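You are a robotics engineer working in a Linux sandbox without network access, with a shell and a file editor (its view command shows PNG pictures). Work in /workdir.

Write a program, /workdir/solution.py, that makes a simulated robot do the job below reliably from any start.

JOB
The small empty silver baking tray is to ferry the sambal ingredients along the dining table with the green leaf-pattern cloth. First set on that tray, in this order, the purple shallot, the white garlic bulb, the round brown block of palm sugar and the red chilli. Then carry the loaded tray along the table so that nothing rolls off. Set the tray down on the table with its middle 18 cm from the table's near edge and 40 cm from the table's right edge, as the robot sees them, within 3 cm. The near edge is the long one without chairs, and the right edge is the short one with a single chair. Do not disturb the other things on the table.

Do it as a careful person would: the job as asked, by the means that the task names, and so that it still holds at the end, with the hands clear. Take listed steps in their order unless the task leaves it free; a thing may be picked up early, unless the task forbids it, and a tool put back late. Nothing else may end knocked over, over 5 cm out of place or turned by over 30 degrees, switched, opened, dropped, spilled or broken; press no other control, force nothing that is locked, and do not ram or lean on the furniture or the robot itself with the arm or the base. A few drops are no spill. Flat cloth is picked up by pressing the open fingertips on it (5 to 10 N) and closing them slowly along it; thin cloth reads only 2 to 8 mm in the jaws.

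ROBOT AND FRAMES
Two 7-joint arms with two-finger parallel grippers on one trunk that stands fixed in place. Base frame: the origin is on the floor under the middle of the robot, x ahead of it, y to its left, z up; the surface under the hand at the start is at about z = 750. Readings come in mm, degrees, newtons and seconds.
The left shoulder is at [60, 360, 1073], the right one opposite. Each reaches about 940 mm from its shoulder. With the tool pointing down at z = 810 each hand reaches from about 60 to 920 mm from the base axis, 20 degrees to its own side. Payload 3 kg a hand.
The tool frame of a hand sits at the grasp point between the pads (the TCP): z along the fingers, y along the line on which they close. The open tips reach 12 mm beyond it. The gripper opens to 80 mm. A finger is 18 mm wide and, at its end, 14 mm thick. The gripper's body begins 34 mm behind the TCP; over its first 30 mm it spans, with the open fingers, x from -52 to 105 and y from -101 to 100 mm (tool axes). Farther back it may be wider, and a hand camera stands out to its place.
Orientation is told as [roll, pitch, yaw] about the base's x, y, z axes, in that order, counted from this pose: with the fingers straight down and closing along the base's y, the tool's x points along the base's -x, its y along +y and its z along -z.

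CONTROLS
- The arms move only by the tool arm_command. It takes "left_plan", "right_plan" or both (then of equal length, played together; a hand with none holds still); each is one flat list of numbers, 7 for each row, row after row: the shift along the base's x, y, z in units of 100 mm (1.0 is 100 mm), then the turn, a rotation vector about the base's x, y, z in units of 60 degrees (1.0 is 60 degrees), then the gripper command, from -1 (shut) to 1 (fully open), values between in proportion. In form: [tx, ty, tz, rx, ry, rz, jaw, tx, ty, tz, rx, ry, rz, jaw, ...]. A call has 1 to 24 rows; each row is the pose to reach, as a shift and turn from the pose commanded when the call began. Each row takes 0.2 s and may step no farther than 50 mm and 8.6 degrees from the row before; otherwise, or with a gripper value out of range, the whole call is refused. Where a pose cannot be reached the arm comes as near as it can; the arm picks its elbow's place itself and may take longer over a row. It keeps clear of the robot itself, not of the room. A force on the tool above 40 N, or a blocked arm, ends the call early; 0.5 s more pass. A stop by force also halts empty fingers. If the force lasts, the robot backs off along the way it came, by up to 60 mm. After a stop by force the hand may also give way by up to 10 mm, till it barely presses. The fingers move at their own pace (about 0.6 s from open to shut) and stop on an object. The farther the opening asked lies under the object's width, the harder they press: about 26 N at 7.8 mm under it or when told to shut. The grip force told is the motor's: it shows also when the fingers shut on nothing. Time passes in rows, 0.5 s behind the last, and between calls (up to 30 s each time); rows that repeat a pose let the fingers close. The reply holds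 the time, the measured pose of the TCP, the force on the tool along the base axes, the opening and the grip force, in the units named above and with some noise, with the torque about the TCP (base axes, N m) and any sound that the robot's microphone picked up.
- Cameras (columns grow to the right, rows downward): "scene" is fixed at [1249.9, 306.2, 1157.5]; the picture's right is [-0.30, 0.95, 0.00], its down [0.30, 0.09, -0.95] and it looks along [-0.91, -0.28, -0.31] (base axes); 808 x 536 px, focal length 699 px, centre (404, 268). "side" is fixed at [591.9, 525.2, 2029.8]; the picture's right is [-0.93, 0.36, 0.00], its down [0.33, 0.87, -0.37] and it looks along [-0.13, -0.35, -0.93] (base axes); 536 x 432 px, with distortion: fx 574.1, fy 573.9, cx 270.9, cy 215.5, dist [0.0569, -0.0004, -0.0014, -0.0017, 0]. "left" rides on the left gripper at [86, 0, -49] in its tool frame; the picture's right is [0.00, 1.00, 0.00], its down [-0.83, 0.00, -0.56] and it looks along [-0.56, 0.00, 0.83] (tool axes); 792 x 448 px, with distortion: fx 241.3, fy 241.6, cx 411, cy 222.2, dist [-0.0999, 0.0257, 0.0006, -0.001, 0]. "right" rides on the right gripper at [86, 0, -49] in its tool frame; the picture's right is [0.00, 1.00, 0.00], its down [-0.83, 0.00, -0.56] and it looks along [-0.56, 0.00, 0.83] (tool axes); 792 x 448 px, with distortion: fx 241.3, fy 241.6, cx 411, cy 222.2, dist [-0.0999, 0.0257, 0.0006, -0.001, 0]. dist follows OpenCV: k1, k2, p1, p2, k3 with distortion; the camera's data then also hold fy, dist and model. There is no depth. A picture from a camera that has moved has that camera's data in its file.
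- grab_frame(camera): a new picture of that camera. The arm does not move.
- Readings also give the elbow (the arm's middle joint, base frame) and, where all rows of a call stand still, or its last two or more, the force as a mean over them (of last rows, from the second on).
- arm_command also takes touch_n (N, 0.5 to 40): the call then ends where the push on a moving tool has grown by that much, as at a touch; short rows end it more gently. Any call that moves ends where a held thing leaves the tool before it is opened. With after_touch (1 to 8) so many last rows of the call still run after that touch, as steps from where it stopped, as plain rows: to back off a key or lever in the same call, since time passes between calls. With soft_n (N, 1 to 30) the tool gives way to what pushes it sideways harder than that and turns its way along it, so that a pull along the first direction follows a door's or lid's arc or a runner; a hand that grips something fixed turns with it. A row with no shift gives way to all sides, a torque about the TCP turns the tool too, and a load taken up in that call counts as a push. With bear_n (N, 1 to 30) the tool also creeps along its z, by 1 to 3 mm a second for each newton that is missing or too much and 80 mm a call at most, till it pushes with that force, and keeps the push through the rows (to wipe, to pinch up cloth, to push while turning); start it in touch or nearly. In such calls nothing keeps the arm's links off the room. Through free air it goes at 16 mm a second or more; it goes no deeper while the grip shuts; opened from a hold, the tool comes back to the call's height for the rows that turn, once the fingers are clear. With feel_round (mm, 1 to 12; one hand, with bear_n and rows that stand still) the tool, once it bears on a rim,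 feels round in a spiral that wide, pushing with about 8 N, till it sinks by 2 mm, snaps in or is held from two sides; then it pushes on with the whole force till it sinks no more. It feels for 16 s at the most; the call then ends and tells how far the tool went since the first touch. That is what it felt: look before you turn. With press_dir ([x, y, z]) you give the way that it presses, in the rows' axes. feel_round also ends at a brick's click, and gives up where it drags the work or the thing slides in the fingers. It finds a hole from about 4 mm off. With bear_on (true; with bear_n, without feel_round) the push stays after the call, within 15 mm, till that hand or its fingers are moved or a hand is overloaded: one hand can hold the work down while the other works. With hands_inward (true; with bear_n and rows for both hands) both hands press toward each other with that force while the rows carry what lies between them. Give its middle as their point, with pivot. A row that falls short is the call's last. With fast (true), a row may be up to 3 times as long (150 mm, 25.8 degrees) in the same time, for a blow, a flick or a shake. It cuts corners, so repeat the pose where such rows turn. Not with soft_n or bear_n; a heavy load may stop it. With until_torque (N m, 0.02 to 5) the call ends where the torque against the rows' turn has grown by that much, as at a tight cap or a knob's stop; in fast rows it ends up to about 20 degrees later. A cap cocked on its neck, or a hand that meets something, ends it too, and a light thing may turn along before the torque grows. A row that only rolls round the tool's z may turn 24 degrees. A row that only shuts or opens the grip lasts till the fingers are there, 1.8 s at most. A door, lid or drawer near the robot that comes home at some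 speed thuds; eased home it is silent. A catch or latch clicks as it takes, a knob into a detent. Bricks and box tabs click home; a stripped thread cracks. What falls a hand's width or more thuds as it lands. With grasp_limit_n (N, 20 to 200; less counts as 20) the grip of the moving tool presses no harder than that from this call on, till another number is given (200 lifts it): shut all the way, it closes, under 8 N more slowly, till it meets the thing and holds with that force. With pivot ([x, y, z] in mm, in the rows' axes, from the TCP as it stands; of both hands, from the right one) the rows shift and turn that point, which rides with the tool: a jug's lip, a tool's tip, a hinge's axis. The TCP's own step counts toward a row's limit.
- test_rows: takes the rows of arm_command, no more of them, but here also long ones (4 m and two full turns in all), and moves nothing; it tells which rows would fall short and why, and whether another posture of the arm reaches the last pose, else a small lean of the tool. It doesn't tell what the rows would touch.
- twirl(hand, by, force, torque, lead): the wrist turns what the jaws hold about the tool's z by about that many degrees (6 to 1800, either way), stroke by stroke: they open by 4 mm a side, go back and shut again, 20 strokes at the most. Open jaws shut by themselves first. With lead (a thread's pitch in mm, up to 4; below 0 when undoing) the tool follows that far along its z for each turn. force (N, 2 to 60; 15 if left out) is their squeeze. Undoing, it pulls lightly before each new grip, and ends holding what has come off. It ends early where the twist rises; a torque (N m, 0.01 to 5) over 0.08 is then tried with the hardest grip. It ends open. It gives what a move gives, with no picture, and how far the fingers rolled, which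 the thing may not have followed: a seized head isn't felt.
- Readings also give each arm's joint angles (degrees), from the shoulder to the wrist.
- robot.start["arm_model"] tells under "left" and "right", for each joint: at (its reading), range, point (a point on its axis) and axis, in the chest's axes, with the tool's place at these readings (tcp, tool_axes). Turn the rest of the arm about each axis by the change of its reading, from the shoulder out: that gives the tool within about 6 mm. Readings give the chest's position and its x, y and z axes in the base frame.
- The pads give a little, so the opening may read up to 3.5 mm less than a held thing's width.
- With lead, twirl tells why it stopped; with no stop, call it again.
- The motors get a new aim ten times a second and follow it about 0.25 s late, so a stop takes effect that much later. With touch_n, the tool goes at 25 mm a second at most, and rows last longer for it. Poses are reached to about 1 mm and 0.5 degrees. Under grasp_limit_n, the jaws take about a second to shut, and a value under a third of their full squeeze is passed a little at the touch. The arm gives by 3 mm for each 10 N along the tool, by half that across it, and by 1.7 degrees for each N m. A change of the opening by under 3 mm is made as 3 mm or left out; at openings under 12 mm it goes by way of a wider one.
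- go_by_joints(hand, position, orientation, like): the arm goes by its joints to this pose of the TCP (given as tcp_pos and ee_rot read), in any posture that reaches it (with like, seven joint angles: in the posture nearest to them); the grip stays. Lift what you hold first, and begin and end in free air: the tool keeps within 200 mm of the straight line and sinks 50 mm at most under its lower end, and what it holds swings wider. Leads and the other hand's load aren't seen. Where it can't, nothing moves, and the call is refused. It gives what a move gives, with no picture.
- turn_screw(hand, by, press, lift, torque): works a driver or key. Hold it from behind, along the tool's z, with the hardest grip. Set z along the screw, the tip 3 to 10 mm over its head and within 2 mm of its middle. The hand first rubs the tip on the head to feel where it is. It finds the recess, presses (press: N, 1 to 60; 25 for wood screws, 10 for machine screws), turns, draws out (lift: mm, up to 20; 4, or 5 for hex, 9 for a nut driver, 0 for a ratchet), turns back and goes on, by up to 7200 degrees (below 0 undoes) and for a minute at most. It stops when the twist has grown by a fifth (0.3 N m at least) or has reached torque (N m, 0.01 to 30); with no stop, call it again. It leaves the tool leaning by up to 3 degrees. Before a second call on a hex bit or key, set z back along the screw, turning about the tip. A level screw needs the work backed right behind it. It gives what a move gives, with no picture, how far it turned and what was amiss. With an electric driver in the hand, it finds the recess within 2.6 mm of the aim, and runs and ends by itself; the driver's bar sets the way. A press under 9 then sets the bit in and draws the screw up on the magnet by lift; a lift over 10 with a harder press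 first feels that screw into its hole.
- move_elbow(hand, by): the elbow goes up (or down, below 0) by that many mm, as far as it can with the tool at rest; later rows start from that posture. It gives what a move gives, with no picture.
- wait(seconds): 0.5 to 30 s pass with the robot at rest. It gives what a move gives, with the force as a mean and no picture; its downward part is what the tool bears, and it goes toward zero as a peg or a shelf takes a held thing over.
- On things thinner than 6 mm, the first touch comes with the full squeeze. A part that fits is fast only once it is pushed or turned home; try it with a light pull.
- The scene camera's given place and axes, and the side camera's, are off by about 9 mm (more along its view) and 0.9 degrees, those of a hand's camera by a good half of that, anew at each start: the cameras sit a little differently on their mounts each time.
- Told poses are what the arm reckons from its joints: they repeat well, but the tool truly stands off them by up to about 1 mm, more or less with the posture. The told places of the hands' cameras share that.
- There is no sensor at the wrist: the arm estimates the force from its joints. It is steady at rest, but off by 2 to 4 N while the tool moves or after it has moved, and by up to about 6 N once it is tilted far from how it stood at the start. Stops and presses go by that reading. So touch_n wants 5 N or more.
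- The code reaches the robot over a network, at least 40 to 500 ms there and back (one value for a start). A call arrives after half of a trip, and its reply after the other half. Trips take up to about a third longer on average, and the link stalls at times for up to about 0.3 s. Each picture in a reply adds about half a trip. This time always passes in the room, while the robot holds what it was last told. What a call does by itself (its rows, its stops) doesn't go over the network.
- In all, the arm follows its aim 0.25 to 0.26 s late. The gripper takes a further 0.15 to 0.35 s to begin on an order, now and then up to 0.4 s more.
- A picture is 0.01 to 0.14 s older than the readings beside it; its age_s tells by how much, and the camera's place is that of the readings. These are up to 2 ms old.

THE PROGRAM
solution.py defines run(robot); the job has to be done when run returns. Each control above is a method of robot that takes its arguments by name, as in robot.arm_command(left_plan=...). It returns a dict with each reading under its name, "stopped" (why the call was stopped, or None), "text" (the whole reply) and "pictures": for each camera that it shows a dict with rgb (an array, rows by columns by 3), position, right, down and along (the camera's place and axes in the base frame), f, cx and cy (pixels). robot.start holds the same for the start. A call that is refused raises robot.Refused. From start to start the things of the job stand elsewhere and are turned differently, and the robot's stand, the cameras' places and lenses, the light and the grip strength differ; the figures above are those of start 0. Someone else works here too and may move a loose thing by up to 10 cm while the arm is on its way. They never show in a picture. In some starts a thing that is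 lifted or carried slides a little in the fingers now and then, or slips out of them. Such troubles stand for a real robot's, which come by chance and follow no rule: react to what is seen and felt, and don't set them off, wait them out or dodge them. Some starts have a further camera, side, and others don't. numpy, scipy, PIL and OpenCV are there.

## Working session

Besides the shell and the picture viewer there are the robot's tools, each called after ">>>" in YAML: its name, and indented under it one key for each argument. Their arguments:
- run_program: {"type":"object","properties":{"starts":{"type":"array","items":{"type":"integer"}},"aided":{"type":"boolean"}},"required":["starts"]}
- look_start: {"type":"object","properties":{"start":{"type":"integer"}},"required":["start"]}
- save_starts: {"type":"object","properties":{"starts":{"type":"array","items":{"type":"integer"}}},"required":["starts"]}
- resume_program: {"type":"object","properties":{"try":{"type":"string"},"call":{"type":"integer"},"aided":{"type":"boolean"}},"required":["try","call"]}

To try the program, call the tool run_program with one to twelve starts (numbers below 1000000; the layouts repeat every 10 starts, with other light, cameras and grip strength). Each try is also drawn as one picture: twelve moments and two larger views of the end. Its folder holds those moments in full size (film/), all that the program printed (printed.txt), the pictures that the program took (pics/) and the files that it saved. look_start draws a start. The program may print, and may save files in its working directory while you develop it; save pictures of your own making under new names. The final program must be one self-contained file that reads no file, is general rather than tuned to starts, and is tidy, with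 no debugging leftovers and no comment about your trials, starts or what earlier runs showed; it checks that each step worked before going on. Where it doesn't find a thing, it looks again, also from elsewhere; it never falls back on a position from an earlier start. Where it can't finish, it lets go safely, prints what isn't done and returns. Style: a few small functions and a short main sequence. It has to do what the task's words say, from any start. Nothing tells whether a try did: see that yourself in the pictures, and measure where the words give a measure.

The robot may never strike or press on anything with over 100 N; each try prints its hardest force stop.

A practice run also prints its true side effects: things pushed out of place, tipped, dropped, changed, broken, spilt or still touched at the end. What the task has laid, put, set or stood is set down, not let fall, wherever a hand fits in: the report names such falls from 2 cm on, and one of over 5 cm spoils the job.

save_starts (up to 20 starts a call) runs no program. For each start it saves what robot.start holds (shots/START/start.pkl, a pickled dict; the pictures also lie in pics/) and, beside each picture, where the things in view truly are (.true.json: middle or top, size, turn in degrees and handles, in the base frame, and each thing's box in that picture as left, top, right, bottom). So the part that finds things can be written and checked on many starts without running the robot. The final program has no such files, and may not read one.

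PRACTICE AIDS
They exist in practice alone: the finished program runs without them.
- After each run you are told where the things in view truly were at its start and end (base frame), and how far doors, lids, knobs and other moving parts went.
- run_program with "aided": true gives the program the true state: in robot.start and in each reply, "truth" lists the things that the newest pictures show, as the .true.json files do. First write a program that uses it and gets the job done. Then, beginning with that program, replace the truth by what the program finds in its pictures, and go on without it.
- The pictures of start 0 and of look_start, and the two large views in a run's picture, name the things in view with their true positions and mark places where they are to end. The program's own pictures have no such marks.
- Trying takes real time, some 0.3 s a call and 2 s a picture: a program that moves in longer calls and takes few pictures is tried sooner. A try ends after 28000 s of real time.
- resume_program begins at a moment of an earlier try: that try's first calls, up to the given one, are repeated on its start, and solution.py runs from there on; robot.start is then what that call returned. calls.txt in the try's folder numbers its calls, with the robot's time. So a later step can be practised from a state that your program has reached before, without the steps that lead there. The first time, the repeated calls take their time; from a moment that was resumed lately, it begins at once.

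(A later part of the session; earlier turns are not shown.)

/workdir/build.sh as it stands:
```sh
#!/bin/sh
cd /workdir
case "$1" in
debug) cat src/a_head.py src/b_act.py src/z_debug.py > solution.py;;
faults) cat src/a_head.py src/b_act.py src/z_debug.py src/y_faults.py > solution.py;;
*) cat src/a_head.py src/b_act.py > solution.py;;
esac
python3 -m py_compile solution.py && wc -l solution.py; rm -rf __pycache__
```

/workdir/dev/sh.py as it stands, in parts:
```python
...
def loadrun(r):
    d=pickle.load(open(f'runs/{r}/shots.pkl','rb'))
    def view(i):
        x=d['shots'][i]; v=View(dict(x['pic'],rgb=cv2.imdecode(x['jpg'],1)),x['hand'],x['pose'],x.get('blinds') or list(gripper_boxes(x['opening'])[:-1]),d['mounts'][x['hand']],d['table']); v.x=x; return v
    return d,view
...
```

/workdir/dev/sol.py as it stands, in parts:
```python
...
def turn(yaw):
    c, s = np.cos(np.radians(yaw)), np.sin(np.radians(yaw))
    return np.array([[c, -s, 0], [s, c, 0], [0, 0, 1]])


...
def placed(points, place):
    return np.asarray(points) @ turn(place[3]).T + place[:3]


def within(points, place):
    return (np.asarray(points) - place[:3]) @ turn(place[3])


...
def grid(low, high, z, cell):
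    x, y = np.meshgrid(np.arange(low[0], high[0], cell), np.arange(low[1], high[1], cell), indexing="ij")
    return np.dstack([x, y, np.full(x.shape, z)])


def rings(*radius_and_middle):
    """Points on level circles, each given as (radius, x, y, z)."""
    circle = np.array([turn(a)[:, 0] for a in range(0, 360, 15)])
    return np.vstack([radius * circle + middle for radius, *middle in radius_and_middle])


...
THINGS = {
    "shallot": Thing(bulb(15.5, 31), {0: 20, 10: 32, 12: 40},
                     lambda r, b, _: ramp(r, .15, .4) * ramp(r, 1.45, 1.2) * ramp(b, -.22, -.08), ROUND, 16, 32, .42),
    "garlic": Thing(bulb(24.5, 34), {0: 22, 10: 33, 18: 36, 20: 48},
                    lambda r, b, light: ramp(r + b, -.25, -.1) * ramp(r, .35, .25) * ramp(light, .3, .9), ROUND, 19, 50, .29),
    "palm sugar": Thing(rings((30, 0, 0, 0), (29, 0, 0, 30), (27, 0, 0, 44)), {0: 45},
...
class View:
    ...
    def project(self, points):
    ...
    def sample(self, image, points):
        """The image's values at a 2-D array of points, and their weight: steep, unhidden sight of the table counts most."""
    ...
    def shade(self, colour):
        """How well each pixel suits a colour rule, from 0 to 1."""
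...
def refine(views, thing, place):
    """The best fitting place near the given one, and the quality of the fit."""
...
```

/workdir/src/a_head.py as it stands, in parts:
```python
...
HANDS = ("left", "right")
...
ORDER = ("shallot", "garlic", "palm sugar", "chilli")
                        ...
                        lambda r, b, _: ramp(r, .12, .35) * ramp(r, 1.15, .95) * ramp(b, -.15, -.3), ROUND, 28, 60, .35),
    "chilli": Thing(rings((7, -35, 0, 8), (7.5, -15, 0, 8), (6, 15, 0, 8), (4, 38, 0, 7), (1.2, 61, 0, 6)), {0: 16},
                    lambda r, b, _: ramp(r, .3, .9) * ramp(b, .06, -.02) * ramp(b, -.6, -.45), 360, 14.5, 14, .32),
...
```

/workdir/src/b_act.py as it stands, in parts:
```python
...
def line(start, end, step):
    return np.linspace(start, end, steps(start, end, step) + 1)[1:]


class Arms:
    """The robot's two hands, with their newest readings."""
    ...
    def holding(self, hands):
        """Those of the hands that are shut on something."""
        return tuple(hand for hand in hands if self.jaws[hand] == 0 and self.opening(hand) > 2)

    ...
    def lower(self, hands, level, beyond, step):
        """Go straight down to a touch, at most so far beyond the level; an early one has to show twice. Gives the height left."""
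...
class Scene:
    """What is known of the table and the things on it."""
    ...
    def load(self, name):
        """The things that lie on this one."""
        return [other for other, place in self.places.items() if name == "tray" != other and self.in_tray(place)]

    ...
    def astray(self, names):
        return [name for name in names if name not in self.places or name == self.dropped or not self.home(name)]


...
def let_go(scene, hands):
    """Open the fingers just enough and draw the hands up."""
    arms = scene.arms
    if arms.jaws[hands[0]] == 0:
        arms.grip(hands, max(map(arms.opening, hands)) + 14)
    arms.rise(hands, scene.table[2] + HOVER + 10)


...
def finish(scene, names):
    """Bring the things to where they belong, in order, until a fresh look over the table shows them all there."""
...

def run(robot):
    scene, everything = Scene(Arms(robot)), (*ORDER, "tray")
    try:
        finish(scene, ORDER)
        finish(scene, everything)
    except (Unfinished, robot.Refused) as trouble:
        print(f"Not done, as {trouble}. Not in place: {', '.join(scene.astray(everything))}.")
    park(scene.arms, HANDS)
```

```bash
cd /workdir && grep -E 'chilli' runs/021_start79/log.txt | cut -c1-200;  awk -F'[][]' '$2>=109 && $2<=152' runs/021_start79/log.txt | grep -v chilli | cut -c1-200; grep -E 'chilli' runs/014_start69/log.txt | cut -c1-200; cat dev/sh.py
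```

```text
[18]   locate chilli #0+12 True [ 634.9 -171.   748.9  247.2] q [0.1, 0.14, 0.65] err  
[109] PLAN chilli 25.8 (('left',), ((0, 0, 15.3),), (0,), -8, 0) [ 634.9 -171.   764.2    0.    -8.   -64.8] [454.5 392.2 768.2   0.   -8.   -0.2] destinations 6.7s
[121]   locate chilli #24+1 True [ 634.8 -174.6  748.9  246.8] q [0.72] err  
[123]   locate chilli #25+1 True [ 624.3 -200.2  748.9  241.1] q [0.69] err  MOVED
[124]   locate chilli #26+1 True [ 634.4 -175.1  748.9  246.6] q [0.73] err  
[135] TAKE chilli True
[148] BRING chilli True
[151]   locate chilli #28+1 True [429.2 392.  752.9  -0.2] q [0.76] err  MOVED
[171]   locate chilli #29+12 True [429.1 391.  752.9   0.5] q [0.58] err  
[227]   locate chilli #45+12 True [ 536.7 -126.2  752.9   -0.6] q [0.59] err  
[109]   locate palm sugar #23+1 True [457.6 308.8 752.9   0.1] q [0.58] err  
[131]    lower left -0.7 touch [[-1.1, 0.5, 3.6]]
[132]      . left [634.6, -175.4, 765.1] [0.1, -8.1, -65.4] open 10.2 F [-1.1, 0.4, 2.1] grip 19.8 
[135]      . left [453.5, 392.0, 817.9] [-0.3, -7.9, 0.1] open 10.2 F [-0.4, 0.5, 1.6] grip 20.0 
[140]   locate tray #27+1 True [455.6 341.2 748.9  90.3] q [0.55] err  
[140]      . left [454.0, 392.5, 770.7] [-0.3, -7.9, 0.1] open 10.2 F [-0.9, 0.0, 3.0] grip 19.8 
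[146]      . left [453.7, 392.0, 768.7] [-0.3, -7.9, 0.1] open 10.2 F [-0.6, 1.4, 2.9] grip 20.4 touch
[148]    lower left 0.5 touch [[-0.6, 1.4, 2.9]]
[18]   locate chilli #0+12 True [ 635.3 -165.5  751.8  247.9] q [0.1, 0.14, 0.64] err  
[112] PLAN chilli 23.1 (('left',), ((0, 0, 15.3),), -8, 0) [ 635.3 -165.5  767.1    0.    -8.   -64.1] [452.9 393.1 771.1   0.   -8.    0.1] destinations 6.0s
[123]   locate chilli #24+1 True [ 636.8 -163.7  751.8  249.8] q [0.63] err  
[126]   locate chilli #25+1 True [ 639.5 -164.9  751.8  254.5] q [0.4, 0.4] err  
[136] TAKE chilli True
[150] BRING chilli True
[153]   locate chilli #27+1 True [450.3 392.6 755.8  -1. ] q [0.65] err  
[174]   locate chilli #28+12 True [445.5 392.7 755.8  -0.9] q [0.54] err  
[238]   locate chilli #44+12 True [ 554.5 -123.7  755.8   -1.2] q [0.59] err  
import sys,pickle; sys.path.insert(0,'dev')
import importlib,numpy as np,cv2
from sol import *
import sol
np.set_printoptions(suppress=True,linewidth=200,precision=1)
NM={'shallot':'shallot','garlic':'garlic bulb','palm sugar':'palm sugar block','chilli':'chilli','tray':'cake tin'}
def loadrun(r):
    d=pickle.load(open(f'runs/{r}/shots.pkl','rb'))
    def view(i):
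        x=d['shots'][i]; v=View(dict(x['pic'],rgb=cv2.imdecode(x['jpg'],1)),x['hand'],x['pose'],x.get('blinds') or list(gripper_boxes(x['opening'])[:-1]),d['mounts'][x['hand']],d['table']); v.x=x; return v
    return d,view
def overlay(v,gain=1.3):
    im=np.clip(v.rgb[...,::-1]*gain,0,255).astype(np.uint8)
    for n,p in v.x['places'].items():
        P=placed(THINGS[n].outline,p)
        if n=='tray':
            h=P[cv2.convexHull(P[:,:2].astype(np.float32),returnPoints=False).ravel()]; h=np.vstack([np.linspace(a,b,8) for a,b in zip(h,np.roll(h,-1,0))])
            for q,w in zip(v.project(h),(h-v.position)@v.axes[:,2]):
                if w>5 and abs(q).max()<2000: cv2.circle(im,tuple(int(c) for c in q),1,(255,255,0),-1)
        elif ((P-v.position)@v.axes[:,2]).min()>5: cv2.polylines(im,[cv2.convexHull(v.project(P).astype(np.int32))],True,(255,255,0),1)
    return im
if __name__=='__main__':
    ims=[]
    for a in sys.argv[2:]:
        r,ii=a.split(':'); d,view=loadrun(r)
        ims+=[overlay(view(int(i))) for i in ii.split(',')]
    c=int(sys.argv[1]); ims+=[ims[0]*0]*(-len(ims)%c)
    M=np.vstack([np.hstack(ims[i:i+c]) for i in range(0,len(ims),c)])
    if c>2: M=cv2.resize(M,None,fx=2/c,fy=2/c,interpolation=cv2.INTER_AREA)
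    cv2.imwrite('dev/m1.png',M)
```

```bash
cd /workdir && cat src/a_head.py src/b_act.py > dev/sol.py && python3 dev/sh.py 2 021_start79:24,25,26,27,28 021_start77:25
```

```text
(no output)
```

View /workdir/dev/m1.png

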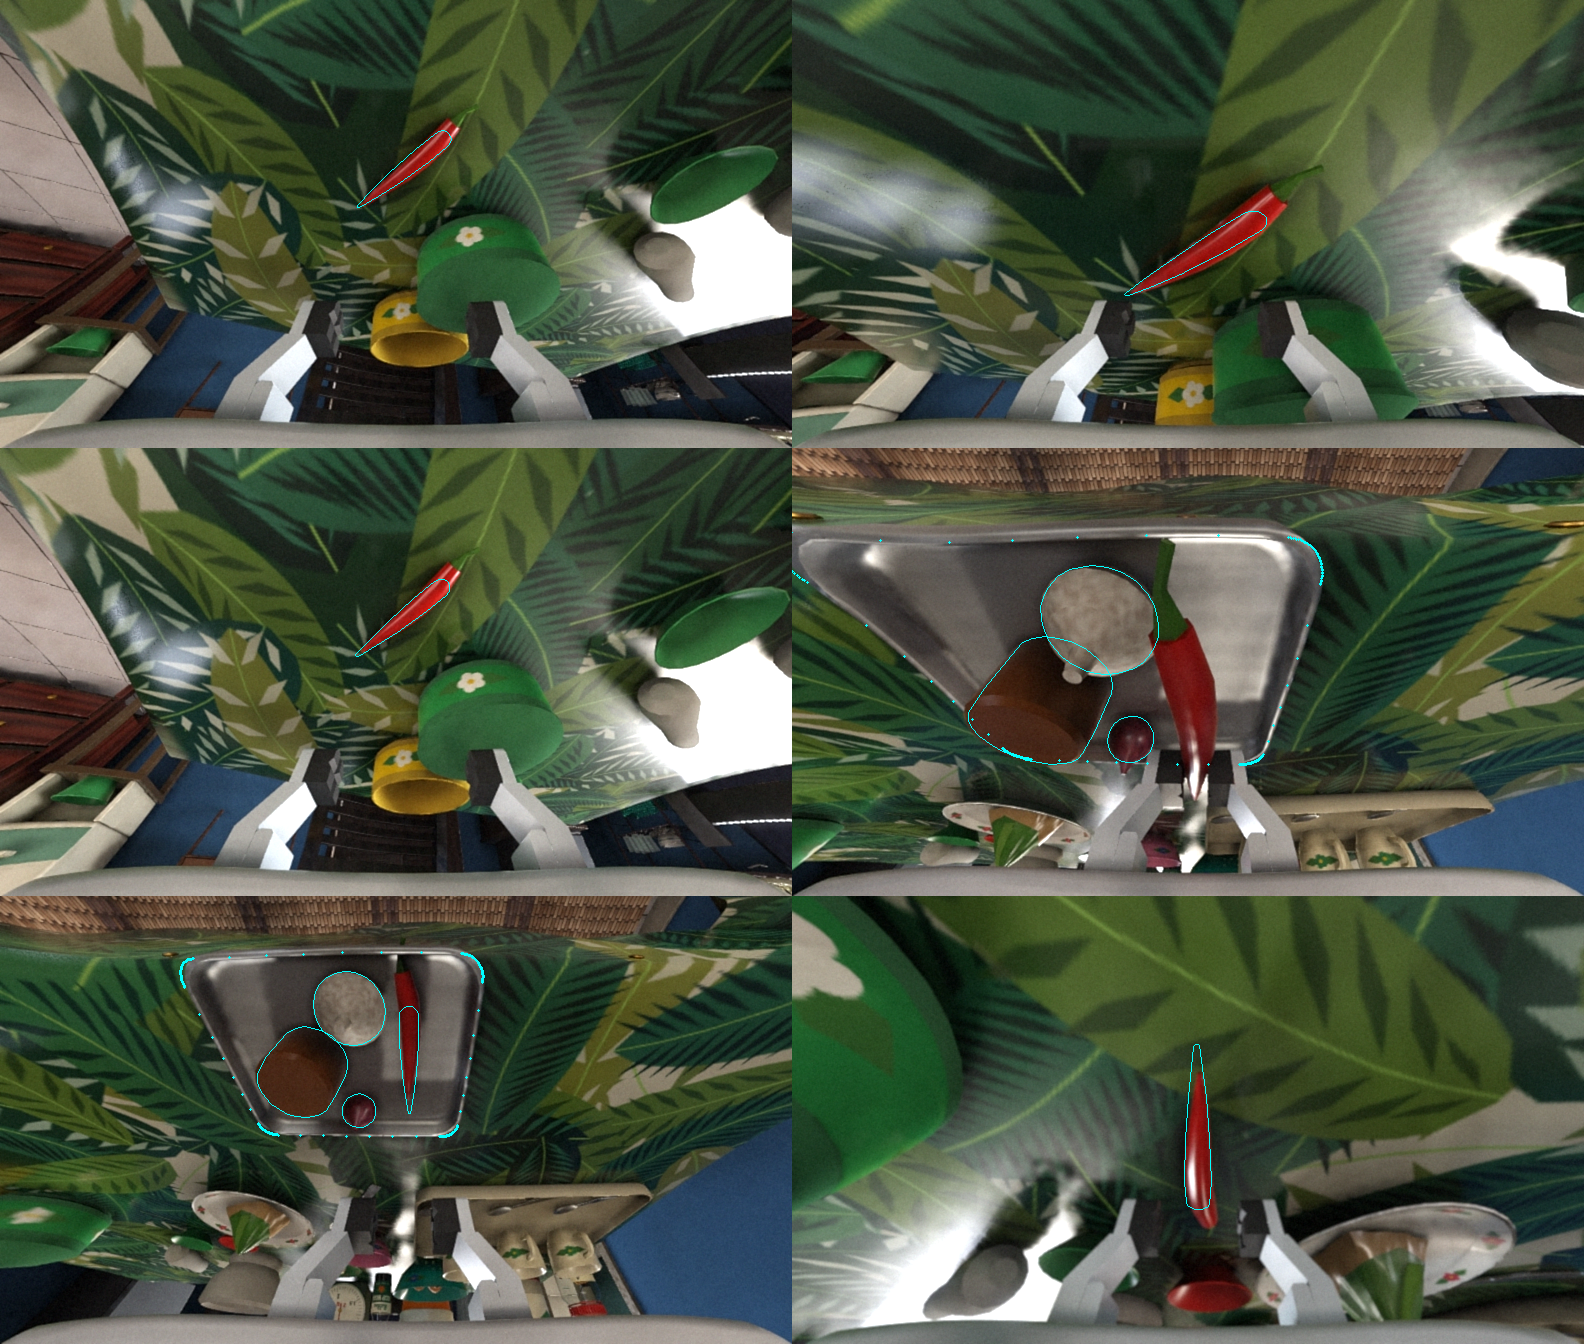

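```bash
cd /workdir && python3 - <<'EOF'
import glob, json
for n in range(10):
    seen=None
    for f in glob.glob(f'shots/{n}/**/*.true.json', recursive=True):
        j=json.load(open(f)); j=j if isinstance(j,list) else j.get('things', j)
        for t in j:
            if t['name']=='chilli': seen={k:v for k,v in t.items() if k!='box'}
    print(n, seen)
EOF
cat > dev/t20.py <<'EOF'
import sys,glob,json; sys.path.insert(0,'dev')
from sh import *
def truth(n):
    for f in glob.glob(f'shots/{n}/**/*.true.json', recursive=True):
        j=json.load(open(f)); j=j if isinstance(j,list) else j.get('things', j)
        for t in j:
            if t['name']=='chilli': return t
if __name__=='__main__':
  rows=[]
  import re
  for r in [f'021_start{n}' for n in range(70,80)]:
    d,view=loadrun(r); t=truth(int(r[-1])); L=open(f'runs/{r}/log.txt').read()
    m=re.findall(r'locate chilli #(\d+)\+1 True \[([^\]]*)\]',L)[0]; v=view(int(m[0])); p=np.array(list(map(float,m[1].split())))
    c=np.r_[t['centre'][:2],d['table'][2],p[3]]
    pts=placed(grid((-90,-25),(90,25),8.,0.25),c); px=v.project(pts); im=cv2.remap(v.rgb[...,::-1].copy(),px,None,cv2.INTER_LINEAR).transpose(1,0,2).copy()
    for x in range(-80,81,20): cv2.line(im,((x+90)*4,0),((x+90)*4,20),(255,255,255),1)
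    h=cv2.convexHull(((THINGS['chilli'].outline[:,:2]+[80,25])*4).astype(np.int32)); cv2.polylines(im,[h],True,(255,255,0),1)
    rows.append(im)
  cv2.imwrite('dev/m2.png',np.vstack([np.hstack(rows[i:i+2]) for i in range(0,10,2)]))
EOF
python3 dev/t20.py
```

```text
0 {'name': 'chilli', 'centre': [478.0, -249.0, 758.0], 'size': [105.0, 22.0, 16.0], 'yaw': 11.0, 'tilt': 0, 'foot_top_z': [750.0, 766.0]}
1 {'name': 'chilli', 'centre': [435.0, -85.0, 758.0], 'size': [105.0, 22.0, 16.0], 'yaw': 17.0, 'tilt': 0, 'foot_top_z': [750.0, 766.0]}
2 {'name': 'chilli', 'centre': [665.0, -220.0, 758.0], 'size': [105.0, 22.0, 16.0], 'yaw': 70.0, 'tilt': 0, 'foot_top_z': [750.0, 766.0]}
3 {'name': 'chilli', 'centre': [603.0, -205.0, 758.0], 'size': [105.0, 22.0, 16.0], 'yaw': 152.0, 'tilt': 0, 'foot_top_z': [750.0, 766.0]}
4 {'name': 'chilli', 'centre': [635.0, -88.0, 758.0], 'size': [105.0, 22.0, 16.0], 'yaw': 50.0, 'tilt': 0, 'foot_top_z': [750.0, 766.0]}
5 {'name': 'chilli', 'centre': [654.0, -25.0, 758.0], 'size': [105.0, 22.0, 16.0], 'yaw': -83.0, 'tilt': 0, 'foot_top_z': [750.0, 766.0]}
6 {'name': 'chilli', 'centre': [766.0, -129.0, 758.0], 'size': [105.0, 22.0, 16.0], 'yaw': 150.0, 'tilt': 0, 'foot_top_z': [750.0, 766.0]}
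7 {'name': 'chilli', 'centre': [730.0, -109.0, 758.0], 'size': [105.0, 22.0, 16.0], 'yaw': -137.0, 'tilt': 0, 'foot_top_z': [750.0, 766.0]}
8 {'name': 'chilli', 'centre': [497.0, -303.0, 758.0], 'size': [105.0, 22.0, 16.0], 'yaw': 91.0, 'tilt': 0, 'foot_top_z': [750.0, 766.0]}
9 {'name': 'chilli', 'centre': [634.0, -173.0, 758.0], 'size': [105.0, 22.0, 16.0], 'yaw': -104.0, 'tilt': 0, 'foot_top_z': [750.0, 766.0]}
```

View /workdir/dev/m2.png

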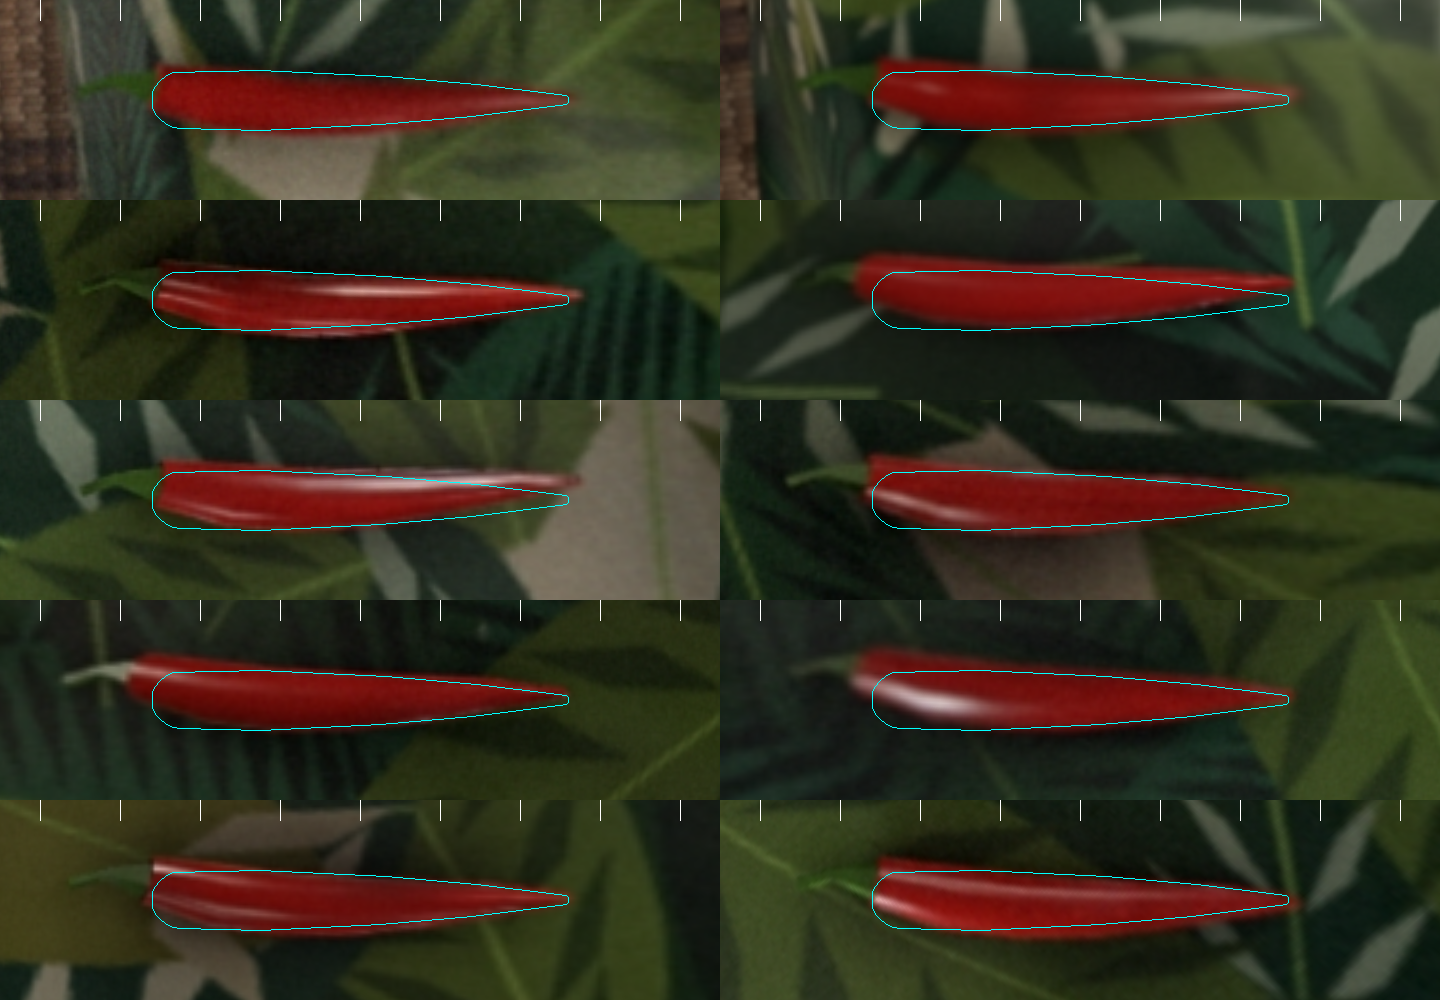

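```bash
cd /workdir && cat > dev/t21.py <<'EOF'
import sys,glob,json,re; sys.path.insert(0,'dev')
from sh import *
from t20 import truth
def fq(views, thing, place, band=1):
    points, across = placed(thing.outline, place), band * np.array([-4.5, -2.5, -1, 1, 2.5, 4.5])
    level, total, count = points[:, 2].mean(), 0, 0
    for view in views:
        sight = points - view.position
        flat = view.position + sight * (level - view.position[2]) / sight[:, 2:]
        hull = flat[cv2.convexHull(flat[:, :2].astype(np.float32), returnPoints=False).ravel()]
        hull = np.vstack([hull, hull[0]])
        run = np.r_[0, np.linalg.norm(np.diff(hull, axis=0), axis=1).cumsum()]
        line = np.column_stack([np.interp(np.linspace(0, run[-1], 90, endpoint=False), run, c) for c in hull.T])
        outward = (np.roll(line, -1, 0) - np.roll(line, 1, 0)) @ turn(90)
        outward /= np.linalg.norm(outward, axis=1, keepdims=True)
        values, weights = view.sample(view.shade(thing.colour), line[:, None] + across[:, None] * outward[:, None])
        w = 1 + K * (outward @ turn(place[3])[:, 0]) ** 2; w /= w.mean()
        weights = weights.min(1) * w
        total += (values[:, :3].mean(1) - values[:, 3:].mean(1)) @ weights
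        count += weights.mean()
    return total / 90 / max(count, 0.45)
sol.fit_quality=fq
M={'old':THINGS['chilli'].outline,
   'thick':rings((7,-35,0,8),(8,-15,0,8),(7.4,12,0,8),(5,38,0,7),(1.2,61,0,6)),
   'mid':rings((7,-35,0,8),(7.8,-15,0,8),(6.8,15,0,8),(4.5,38,0,7),(1.2,61,0,6)),
   'blunt':rings((3,-39,-3,8),(3,-39,3,8),(7,-32,0,8),(8,-15,0,8),(7.2,12,0,8),(4.8,38,0,7),(1.2,61,0,6))}
cases=[]
runs=[f'021_start{n}' for n in range(70,80)]+[f'014_start{n}' for n in range(60,70)]+[r[5:] for r in glob.glob('runs/011_*')]
for r in runs[int(sys.argv[1])::2]:
    d,view=loadrun(r); t=truth(int(r[-1])); L=open(f'runs/{r}/log.txt').read(); L=L[:L.index('TAKE chilli')]
    yaw=t['yaw']-8; c=np.r_[t['centre'][:2],d['table'][2],yaw]; c[:3]-=10*turn(yaw)[:,0]
    for i,n in re.findall(r'locate chilli #(\d+)\+(\d+)',L):
        cases.append((r,int(n),[view(int(i)+k) for k in range(int(n))],c))
rng=np.random.default_rng(0); off=rng.uniform(-1,1,(len(cases),4))*[6,6,0,3]
for m,K in product(M,(0,4,10)):
    th=THINGS['chilli']._replace(outline=M[m]); E={1:[],12:[]}; Q=[]
    for (r,n,vs,c),o in zip(cases,off):
        p,q=sol.refine(vs,th,c+o); E[n].append(np.r_[within(p[:3],c)[:2],p[3]-c[3]]); Q.append(q)
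    s=f'{m:6s} K={K:2d} '
    for n in (12,1):
        e=np.array(E[n]); s+=f'| n={n} along {e[:,0].mean():5.1f} sd {e[:,0].std():4.1f} max {abs(e[:,0]).max():4.1f} across sd {e[:,1].std():3.1f} yaw sd {e[:,2].std():3.1f} '
    print(s,f'minq {min(Q):.2f}',flush=True)
EOF
(OMP_NUM_THREADS=1 timeout 560 python3 dev/t21.py 0 > dev/c0.txt 2>&1 &); OMP_NUM_THREADS=1 timeout 560 python3 dev/t21.py 1 > dev/c1.txt 2>&1; sleep 5; cat dev/c0.txt; echo; cat dev/c1.txt
```

```text
old    K= 0 | n=12 along  -0.2 sd  1.9 max  3.9 across sd 0.8 yaw sd 1.0 | n=1 along   0.6 sd  2.6 max  6.6 across sd 1.5 yaw sd 3.3  minq 0.34
old    K= 4 | n=12 along  -2.2 sd  2.2 max  7.2 across sd 0.8 yaw sd 0.9 | n=1 along  -1.1 sd  3.5 max  7.7 across sd 1.4 yaw sd 2.3  minq 0.47
old    K=10 | n=12 along  -2.4 sd  2.4 max  7.3 across sd 0.8 yaw sd 0.9 | n=1 along  -1.6 sd  3.9 max 10.4 across sd 1.9 yaw sd 2.2  minq 0.49
thick  K= 0 | n=12 along  -1.6 sd  2.3 max  7.1 across sd 0.6 yaw sd 0.8 | n=1 along  -1.8 sd  4.4 max 17.2 across sd 1.1 yaw sd 2.3  minq 0.53
thick  K= 4 | n=12 along  -2.5 sd  2.7 max  9.7 across sd 0.7 yaw sd 0.7 | n=1 along  -2.7 sd  3.8 max 10.6 across sd 1.2 yaw sd 2.3  minq 0.52
thick  K=10 | n=12 along  -2.8 sd  2.9 max  9.8 across sd 0.7 yaw sd 0.7 | n=1 along  -2.3 sd  4.4 max 13.9 across sd 1.3 yaw sd 2.0  minq 0.40
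mid    K= 0 | n=12 along  -0.7 sd  1.5 max  3.7 across sd 0.7 yaw sd 0.9 | n=1 along   0.1 sd  2.3 max  5.2 across sd 1.0 yaw sd 2.1  minq 0.49
mid    K= 4 | n=12 along  -2.2 sd  2.3 max  7.1 across sd 0.7 yaw sd 0.9 | n=1 along  -1.5 sd  3.5 max  9.1 across sd 1.3 yaw sd 2.3  minq 0.49
mid    K=10 | n=12 along  -2.5 sd  2.7 max  9.6 across sd 0.8 yaw sd 0.9 | n=1 along  -1.9 sd  3.9 max 10.6 across sd 2.2 yaw sd 3.0  minq 0.49
blunt  K= 0 | n=12 along  -0.9 sd  1.8 max  4.7 across sd 0.7 yaw sd 0.9 | n=1 along  -0.1 sd  3.1 max  6.3 across sd 0.9 yaw sd 1.2  minq 0.51
blunt  K= 4 | n=12 along  -1.9 sd  2.5 max  7.2 across sd 0.7 yaw sd 0.8 | n=1 along  -2.5 sd  5.2 max 22.1 across sd 1.5 yaw sd 2.8  minq 0.52
blunt  K=10 | n=12 along  -2.4 sd  3.1 max 10.9 across sd 0.7 yaw sd 0.8 | n=1 along  -2.2 sd  4.8 max 14.9 across sd 1.3 yaw sd 2.5  minq 0.52

old    K= 0 | n=12 along   0.1 sd  3.0 max  8.0 across sd 1.0 yaw sd 1.0 | n=1 along   3.4 sd  5.7 max 24.6 across sd 1.5 yaw sd 3.7  minq 0.41
old    K= 4 | n=12 along  -1.1 sd  2.3 max  4.8 across sd 1.0 yaw sd 1.0 | n=1 along  -0.9 sd  2.7 max  7.5 across sd 2.0 yaw sd 2.8  minq 0.45
old    K=10 | n=12 along  -1.2 sd  2.2 max  5.3 across sd 1.1 yaw sd 1.2 | n=1 along  -1.3 sd  3.0 max  9.5 across sd 2.3 yaw sd 3.1  minq 0.47
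thick  K= 0 | n=12 along  -0.5 sd  2.6 max  5.0 across sd 0.7 yaw sd 0.7 | n=1 along   0.6 sd  3.0 max  6.7 across sd 1.2 yaw sd 2.3  minq 0.51
thick  K= 4 | n=12 along  -1.2 sd  2.3 max  5.3 across sd 0.7 yaw sd 0.9 | n=1 along  -1.6 sd  3.2 max 10.0 across sd 1.8 yaw sd 3.1  minq 0.50
thick  K=10 | n=12 along  -1.3 sd  2.2 max  5.3 across sd 0.9 yaw sd 1.3 | n=1 along  -0.8 sd  2.4 max  8.1 across sd 2.0 yaw sd 2.8  minq 0.49
mid    K= 0 | n=12 along  -0.1 sd  2.5 max  5.5 across sd 0.8 yaw sd 0.8 | n=1 along   2.1 sd  4.3 max 15.5 across sd 1.4 yaw sd 2.8  minq 0.47
mid    K= 4 | n=12 along  -1.1 sd  2.3 max  4.9 across sd 0.8 yaw sd 0.9 | n=1 along  -1.1 sd  2.7 max  8.2 across sd 1.6 yaw sd 2.7  minq 0.47
mid    K=10 | n=12 along  -1.3 sd  2.2 max  5.4 across sd 1.0 yaw sd 1.3 | n=1 along  -1.0 sd  2.7 max  8.2 across sd 2.1 yaw sd 2.8  minq 0.49
blunt  K= 0 | n=12 along   0.2 sd  2.6 max  5.7 across sd 0.7 yaw sd 0.7 | n=1 along   2.2 sd  4.4 max 20.0 across sd 1.1 yaw sd 2.0  minq 0.49
blunt  K= 4 | n=12 along  -0.7 sd  2.4 max  4.9 across sd 0.7 yaw sd 0.9 | n=1 along  -0.5 sd  2.7 max  7.8 across sd 1.9 yaw sd 3.0  minq 0.49
blunt  K=10 | n=12 along  -0.8 sd  2.4 max  5.2 across sd 0.9 yaw sd 1.1 | n=1 along  -0.5 sd  2.7 max  8.3 across sd 2.0 yaw sd 3.1  minq 0.49
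```

```bash
cd /workdir && python3 - <<'EOF'
p='src/a_head.py'; s=open(p).read()
old="rings((7, -35, 0, 8), (7.5, -15, 0, 8), (6, 15, 0, 8), (4, 38, 0, 7), (1.2, 61, 0, 6))"
if old in s: s=s.replace(old,"rings((7, -35, 0, 8), (8, -15, 0, 8), (7, 14, 0, 8), (4.7, 38, 0, 7), (1.2, 61, 0, 6))")
open(p,'w').write(s)
p='src/b_act.py'; s=open(p).read()
if 'def give_up' not in s:
    s=s.replace('''def run(robot):
    scene, everything = Scene(Arms(robot)), (*ORDER, "tray")
''','''def give_up(scene, trouble):
    """Set down whatever is held and tell what isn't done."""
    hands = scene.arms.holding(HANDS)
    if hands:
        scene.arms.lower(hands, scene.table[2], 0, 3)
        let_go(scene, hands)
    print(f"Not done, as {trouble}. Not in place: {', '.join(scene.astray((*ORDER, 'tray')))}.")


def run(robot):
    scene = Scene(Arms(robot))
''')
    s=s.replace("finish(scene, everything)",'finish(scene, (*ORDER, "tray"))')
    s=s.replace('''        print(f"Not done, as {trouble}. Not in place: {', '.join(scene.astray(everything))}.")
''','''        give_up(scene, trouble)
''')
open(p,'w').write(s)
EOF
tail -32 src/b_act.py; grep -n '"chilli": Thing' src/a_head.py; ./build.sh faults && python3 -c "import solution"
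```

```text
    if not scene.in_doubt:
        scene.confirm(hands, name)


def finish(scene, names):
    """Bring the things to where they belong, in order, until a fresh look over the table shows them all there."""
    for _ in range(ATTEMPTS):
        if scene.in_doubt or not scene.astray(names):
            scene.search()
        if not scene.astray(names):
            return
        transfer(scene, scene.astray(names)[0])
    raise Unfinished("too many attempts have failed")


def give_up(scene, trouble):
    """Set down whatever is held and tell what isn't done."""
    hands = scene.arms.holding(HANDS)
    if hands:
        scene.arms.lower(hands, scene.table[2], 0, 3)
        let_go(scene, hands)
    print(f"Not done, as {trouble}. Not in place: {', '.join(scene.astray((*ORDER, 'tray')))}.")


def run(robot):
    scene = Scene(Arms(robot))
    try:
        finish(scene, ORDER)
        finish(scene, (*ORDER, "tray"))
    except (Unfinished, robot.Refused) as trouble:
        give_up(scene, trouble)
    park(scene.arms, HANDS)
135:    "chilli": Thing(rings((7, -35, 0, 8), (8, -15, 0, 8), (7, 14, 0, 8), (4.7, 38, 0, 7), (1.2, 61, 0, 6)), {0: 16},
915 solution.py
```

>>> run_program:
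  starts: [52,58,50,53,56,57]
  aided: true

```text
start 52: the program ran to its end; ended at 496 s after 279 calls; force stops 1, the hardest at 48 N; side effects: chilli was dropped, not set down; chilli was let fall 6 cm into its place; picture: runs/022_start52/film.png
truly, at the start (base frame, mm): shallot middle [525.0, 3.0, 770.0], turned -77.0 degrees; cake tin top [578.0, 142.0, 754.0], turned -90.0 degrees; garlic bulb middle [589.0, -8.0, 774.0], turned -180.0 degrees; palm sugar block middle [828.0, -133.0, 772.0], turned 153.0 degrees; chilli middle [665.0, -220.0, 758.0], turned 70.0 degrees; cake tin middle [578.0, 142.0, 761.0], turned -90.0 degrees; dining table top [900.0, 72.0, 750.0], turned -90.0 degrees; table spoon middle [830.0, 250.0, 752.0], turned -30.0 degrees; tea spoon middle [795.0, 410.0, 756.0], turned -65.0 degrees; nasi lemak packet middle [851.0, 79.0, 773.0]; melamine plate middle [850.0, 80.0, 761.0], turned -90.0 degrees; sugar bowl middle [950.0, 260.0, 771.0], turned -90.0 degrees; coffee cup middle [906.0, 440.0, 789.0], turned 180.0 degrees; tea spoon middle [795.0, 520.0, 756.0], turned -65.0 degrees; tiffin lid middle [850.0, -290.0, 833.0], turned -90.0 degrees
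truly, at the end (base frame, mm): shallot middle [702.0, -222.0, 774.0], turned -101.0 degrees; cake tin top [655.0, -228.0, 754.0], turned -91.0 degrees; garlic bulb middle [611.0, -210.0, 778.0], turned -77.0 degrees; palm sugar block middle [653.0, -259.0, 776.0], turned 121.0 degrees; chilli middle [679.0, -291.0, 762.0], turned 11.0 degrees; cake tin middle [655.0, -228.0, 761.0], turned -91.0 degrees; dining table top [900.0, 72.0, 750.0], turned -90.0 degrees

start 58: the program ran to its end; ended at 314 s after 197 calls; force stops 0; side effects: none; picture: runs/022_start58/film.png
truly, at the start (base frame, mm): shallot middle [440.0, -167.0, 770.0], turned -11.0 degrees; cake tin top [509.0, 172.0, 754.0], turned -90.0 degrees; garlic bulb middle [505.0, -168.0, 774.0], turned 9.0 degrees; palm sugar block middle [623.0, -83.0, 772.0], turned 177.0 degrees; chilli middle [497.0, -303.0, 758.0], turned 91.0 degrees; cake tin middle [509.0, 172.0, 761.0], turned -90.0 degrees; dining table top [800.0, 73.0, 750.0], turned -90.0 degrees; nasi lemak packet middle [751.0, 79.0, 773.0]; melamine plate middle [750.0, 80.0, 761.0], turned -90.0 degrees; tiffin lid middle [750.0, -290.0, 833.0], turned -90.0 degrees; table spoon middle [730.0, 250.0, 752.0], turned -30.0 degrees; tiffin tin middle [750.0, -290.0, 780.0], turned -90.0 degrees; tiffin tin middle [750.0, -435.0, 780.0], turned -90.0 degrees; sugar bowl middle [850.0, 260.0, 771.0], turned -90.0 degrees; tea spoon middle [695.0, 410.0, 756.0], turned -65.0 degrees; sauce dish middle [860.0, -10.0, 761.0], turned -90.0 degrees
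truly, at the end (base frame, mm): shallot middle [573.0, -263.0, 767.0], turned 25.0 degrees; cake tin top [557.0, -229.0, 754.0], turned -90.0 degrees; garlic bulb middle [514.0, -217.0, 778.0], turned 115.0 degrees; palm sugar block middle [589.0, -219.0, 776.0], turned -152.0 degrees; chilli middle [548.0, -163.0, 762.0], turned 25.0 degrees; cake tin middle [557.0, -229.0, 761.0], turned -90.0 degrees; dining table top [800.0, 73.0, 750.0], turned -90.0 degrees

start 50: the program ran to its end; ended at 449 s after 251 calls; force stops 0; side effects: none; picture: runs/022_start50/film.png
truly, at the start (base frame, mm): shallot middle [540.0, -33.0, 770.0], turned -61.0 degrees; cake tin top [493.0, 358.0, 754.0], turned -90.0 degrees; garlic bulb middle [655.0, -44.0, 774.0], turned 148.0 degrees; palm sugar block middle [573.0, 110.0, 772.0], turned 137.0 degrees; chilli middle [478.0, -249.0, 758.0], turned 11.0 degrees; cake tin middle [493.0, 358.0, 761.0], turned -90.0 degrees; dining table top [850.0, 72.0, 750.0], turned -90.0 degrees; tea spoon middle [745.0, 410.0, 756.0], turned -65.0 degrees; table spoon middle [780.0, 250.0, 752.0], turned -30.0 degrees; tiffin lid middle [800.0, -290.0, 833.0], turned -90.0 degrees; nasi lemak packet middle [801.0, 79.0, 773.0]; tea spoon middle [745.0, 520.0, 756.0], turned -65.0 degrees; melamine plate middle [800.0, 80.0, 761.0], turned -90.0 degrees; tiffin tin middle [800.0, -290.0, 780.0], turned -90.0 degrees; coffee cup middle [856.0, 440.0, 789.0], turned 180.0 degrees; sugar bowl middle [900.0, 260.0, 771.0], turned -90.0 degrees
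truly, at the end (base frame, mm): shallot middle [656.0, -227.0, 774.0], turned -103.0 degrees; cake tin top [606.0, -229.0, 754.0], turned -91.0 degrees; garlic bulb middle [565.0, -218.0, 778.0], turned 156.0 degrees; palm sugar block middle [608.0, -263.0, 776.0], turned 137.0 degrees; chilli middle [616.0, -179.0, 759.0], turned -3.0 degrees; cake tin middle [606.0, -229.0, 761.0], turned -91.0 degrees; dining table top [850.0, 72.0, 750.0], turned -90.0 degrees

start 53: the program ran to its end; ended at 255 s after 157 calls; force stops 0; side effects: palm sugar block was let fall 3 cm into its place; picture: runs/022_start53/film.png
truly, at the start (base frame, mm): shallot middle [589.0, -102.0, 770.0], turned 59.0 degrees; cake tin top [537.0, 120.0, 754.0], turned -90.0 degrees; garlic bulb middle [467.0, -197.0, 774.0], turned 79.0 degrees; palm sugar block middle [681.0, -106.0, 772.0], turned -106.0 degrees; chilli middle [603.0, -205.0, 758.0], turned 152.0 degrees; cake tin middle [537.0, 120.0, 761.0], turned -90.0 degrees; dining table top [850.0, 72.0, 750.0], turned -90.0 degrees; nasi lemak packet middle [801.0, 79.0, 773.0]; tiffin lid middle [800.0, -290.0, 833.0], turned -90.0 degrees; melamine plate middle [800.0, 80.0, 761.0], turned -90.0 degrees; table spoon middle [780.0, 250.0, 752.0], turned -30.0 degrees; tiffin tin middle [800.0, -290.0, 780.0], turned -90.0 degrees
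truly, at the end (base frame, mm): shallot middle [657.0, -220.0, 774.0], turned 31.0 degrees; cake tin top [607.0, -230.0, 754.0], turned -90.0 degrees; garlic bulb middle [563.0, -219.0, 778.0], turned 65.0 degrees; palm sugar block middle [642.0, -264.0, 781.0], turned -171.0 degrees; chilli middle [600.0, -178.0, 762.0], turned -172.0 degrees; cake tin middle [607.0, -230.0, 761.0], turned -90.0 degrees; dining table top [850.0, 72.0, 750.0], turned -90.0 degrees

start 56: the program ran to its end; ended at 309 s after 211 calls; force stops 0; side effects: shallot was dropped, not set down; shallot was let fall 11 cm into its place; picture: runs/022_start56/film.png
truly, at the start (base frame, mm): shallot middle [629.0, 135.0, 770.0], turned 171.0 degrees; cake tin top [497.0, 178.0, 754.0], turned -90.0 degrees; garlic bulb middle [617.0, 1.0, 774.0], turned 101.0 degrees; palm sugar block middle [611.0, -218.0, 772.0], turned -44.0 degrees; chilli middle [766.0, -129.0, 758.0], turned 150.0 degrees; cake tin middle [497.0, 178.0, 761.0], turned -90.0 degrees; dining table top [850.0, 72.0, 750.0], turned -90.0 degrees; tiffin lid middle [800.0, -290.0, 833.0], turned -90.0 degrees; tiffin tin middle [800.0, -290.0, 780.0], turned -90.0 degrees; tiffin tin middle [800.0, -435.0, 780.0], turned -90.0 degrees; table spoon middle [780.0, 250.0, 752.0], turned -30.0 degrees; nasi lemak packet middle [801.0, 79.0, 773.0]; tea spoon middle [745.0, 410.0, 756.0], turned -65.0 degrees; melamine plate middle [800.0, 80.0, 761.0], turned -90.0 degrees
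truly, at the end (base frame, mm): shallot middle [665.0, -262.0, 767.0], turned 160.0 degrees; cake tin top [605.0, -228.0, 754.0], turned -90.0 degrees; garlic bulb middle [564.0, -214.0, 778.0], turned 70.0 degrees; palm sugar block middle [610.0, -259.0, 776.0], turned -60.0 degrees; chilli middle [595.0, -177.0, 762.0], turned -171.0 degrees; cake tin middle [605.0, -228.0, 761.0], turned -90.0 degrees; dining table top [850.0, 72.0, 750.0], turned -90.0 degrees

start 57: the program ran to its end; ended at 419 s after 252 calls; force stops 0; side effects: chilli was dropped, not set down; chilli was let fall 5 cm into its place; picture: runs/022_start57/film.png
truly, at the start (base frame, mm): shallot middle [484.0, 204.0, 770.0], turned -137.0 degrees; cake tin top [512.0, 343.0, 754.0], turned -90.0 degrees; garlic bulb middle [573.0, -202.0, 774.0], turned 95.0 degrees; palm sugar block middle [476.0, 31.0, 772.0], turned -109.0 degrees; chilli middle [730.0, -109.0, 758.0], turned -137.0 degrees; cake tin middle [512.0, 343.0, 761.0], turned -90.0 degrees; dining table top [800.0, 72.0, 750.0], turned -90.0 degrees; tiffin lid middle [750.0, -290.0, 833.0], turned -90.0 degrees; tiffin tin middle [750.0, -290.0, 780.0], turned -90.0 degrees; table spoon middle [730.0, 250.0, 752.0], turned -30.0 degrees; tiffin tin middle [750.0, -435.0, 780.0], turned -90.0 degrees; tea spoon middle [695.0, 410.0, 756.0], turned -65.0 degrees; nasi lemak packet middle [751.0, 79.0, 773.0]; melamine plate middle [750.0, 80.0, 761.0], turned -90.0 degrees; sauce dish middle [870.0, -120.0, 761.0], turned -90.0 degrees; sugar bowl middle [850.0, 260.0, 771.0], turned -90.0 degrees
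truly, at the end (base frame, mm): shallot middle [604.0, -224.0, 774.0], turned -118.0 degrees; cake tin top [556.0, -227.0, 754.0], turned -91.0 degrees; garlic bulb middle [512.0, -215.0, 778.0], turned 89.0 degrees; palm sugar block middle [547.0, -258.0, 776.0], turned -29.0 degrees; chilli middle [540.0, -176.0, 762.0], turned -175.0 degrees; cake tin middle [556.0, -227.0, 761.0], turned -91.0 degrees; dining table top [800.0, 72.0, 750.0], turned -90.0 degrees
```

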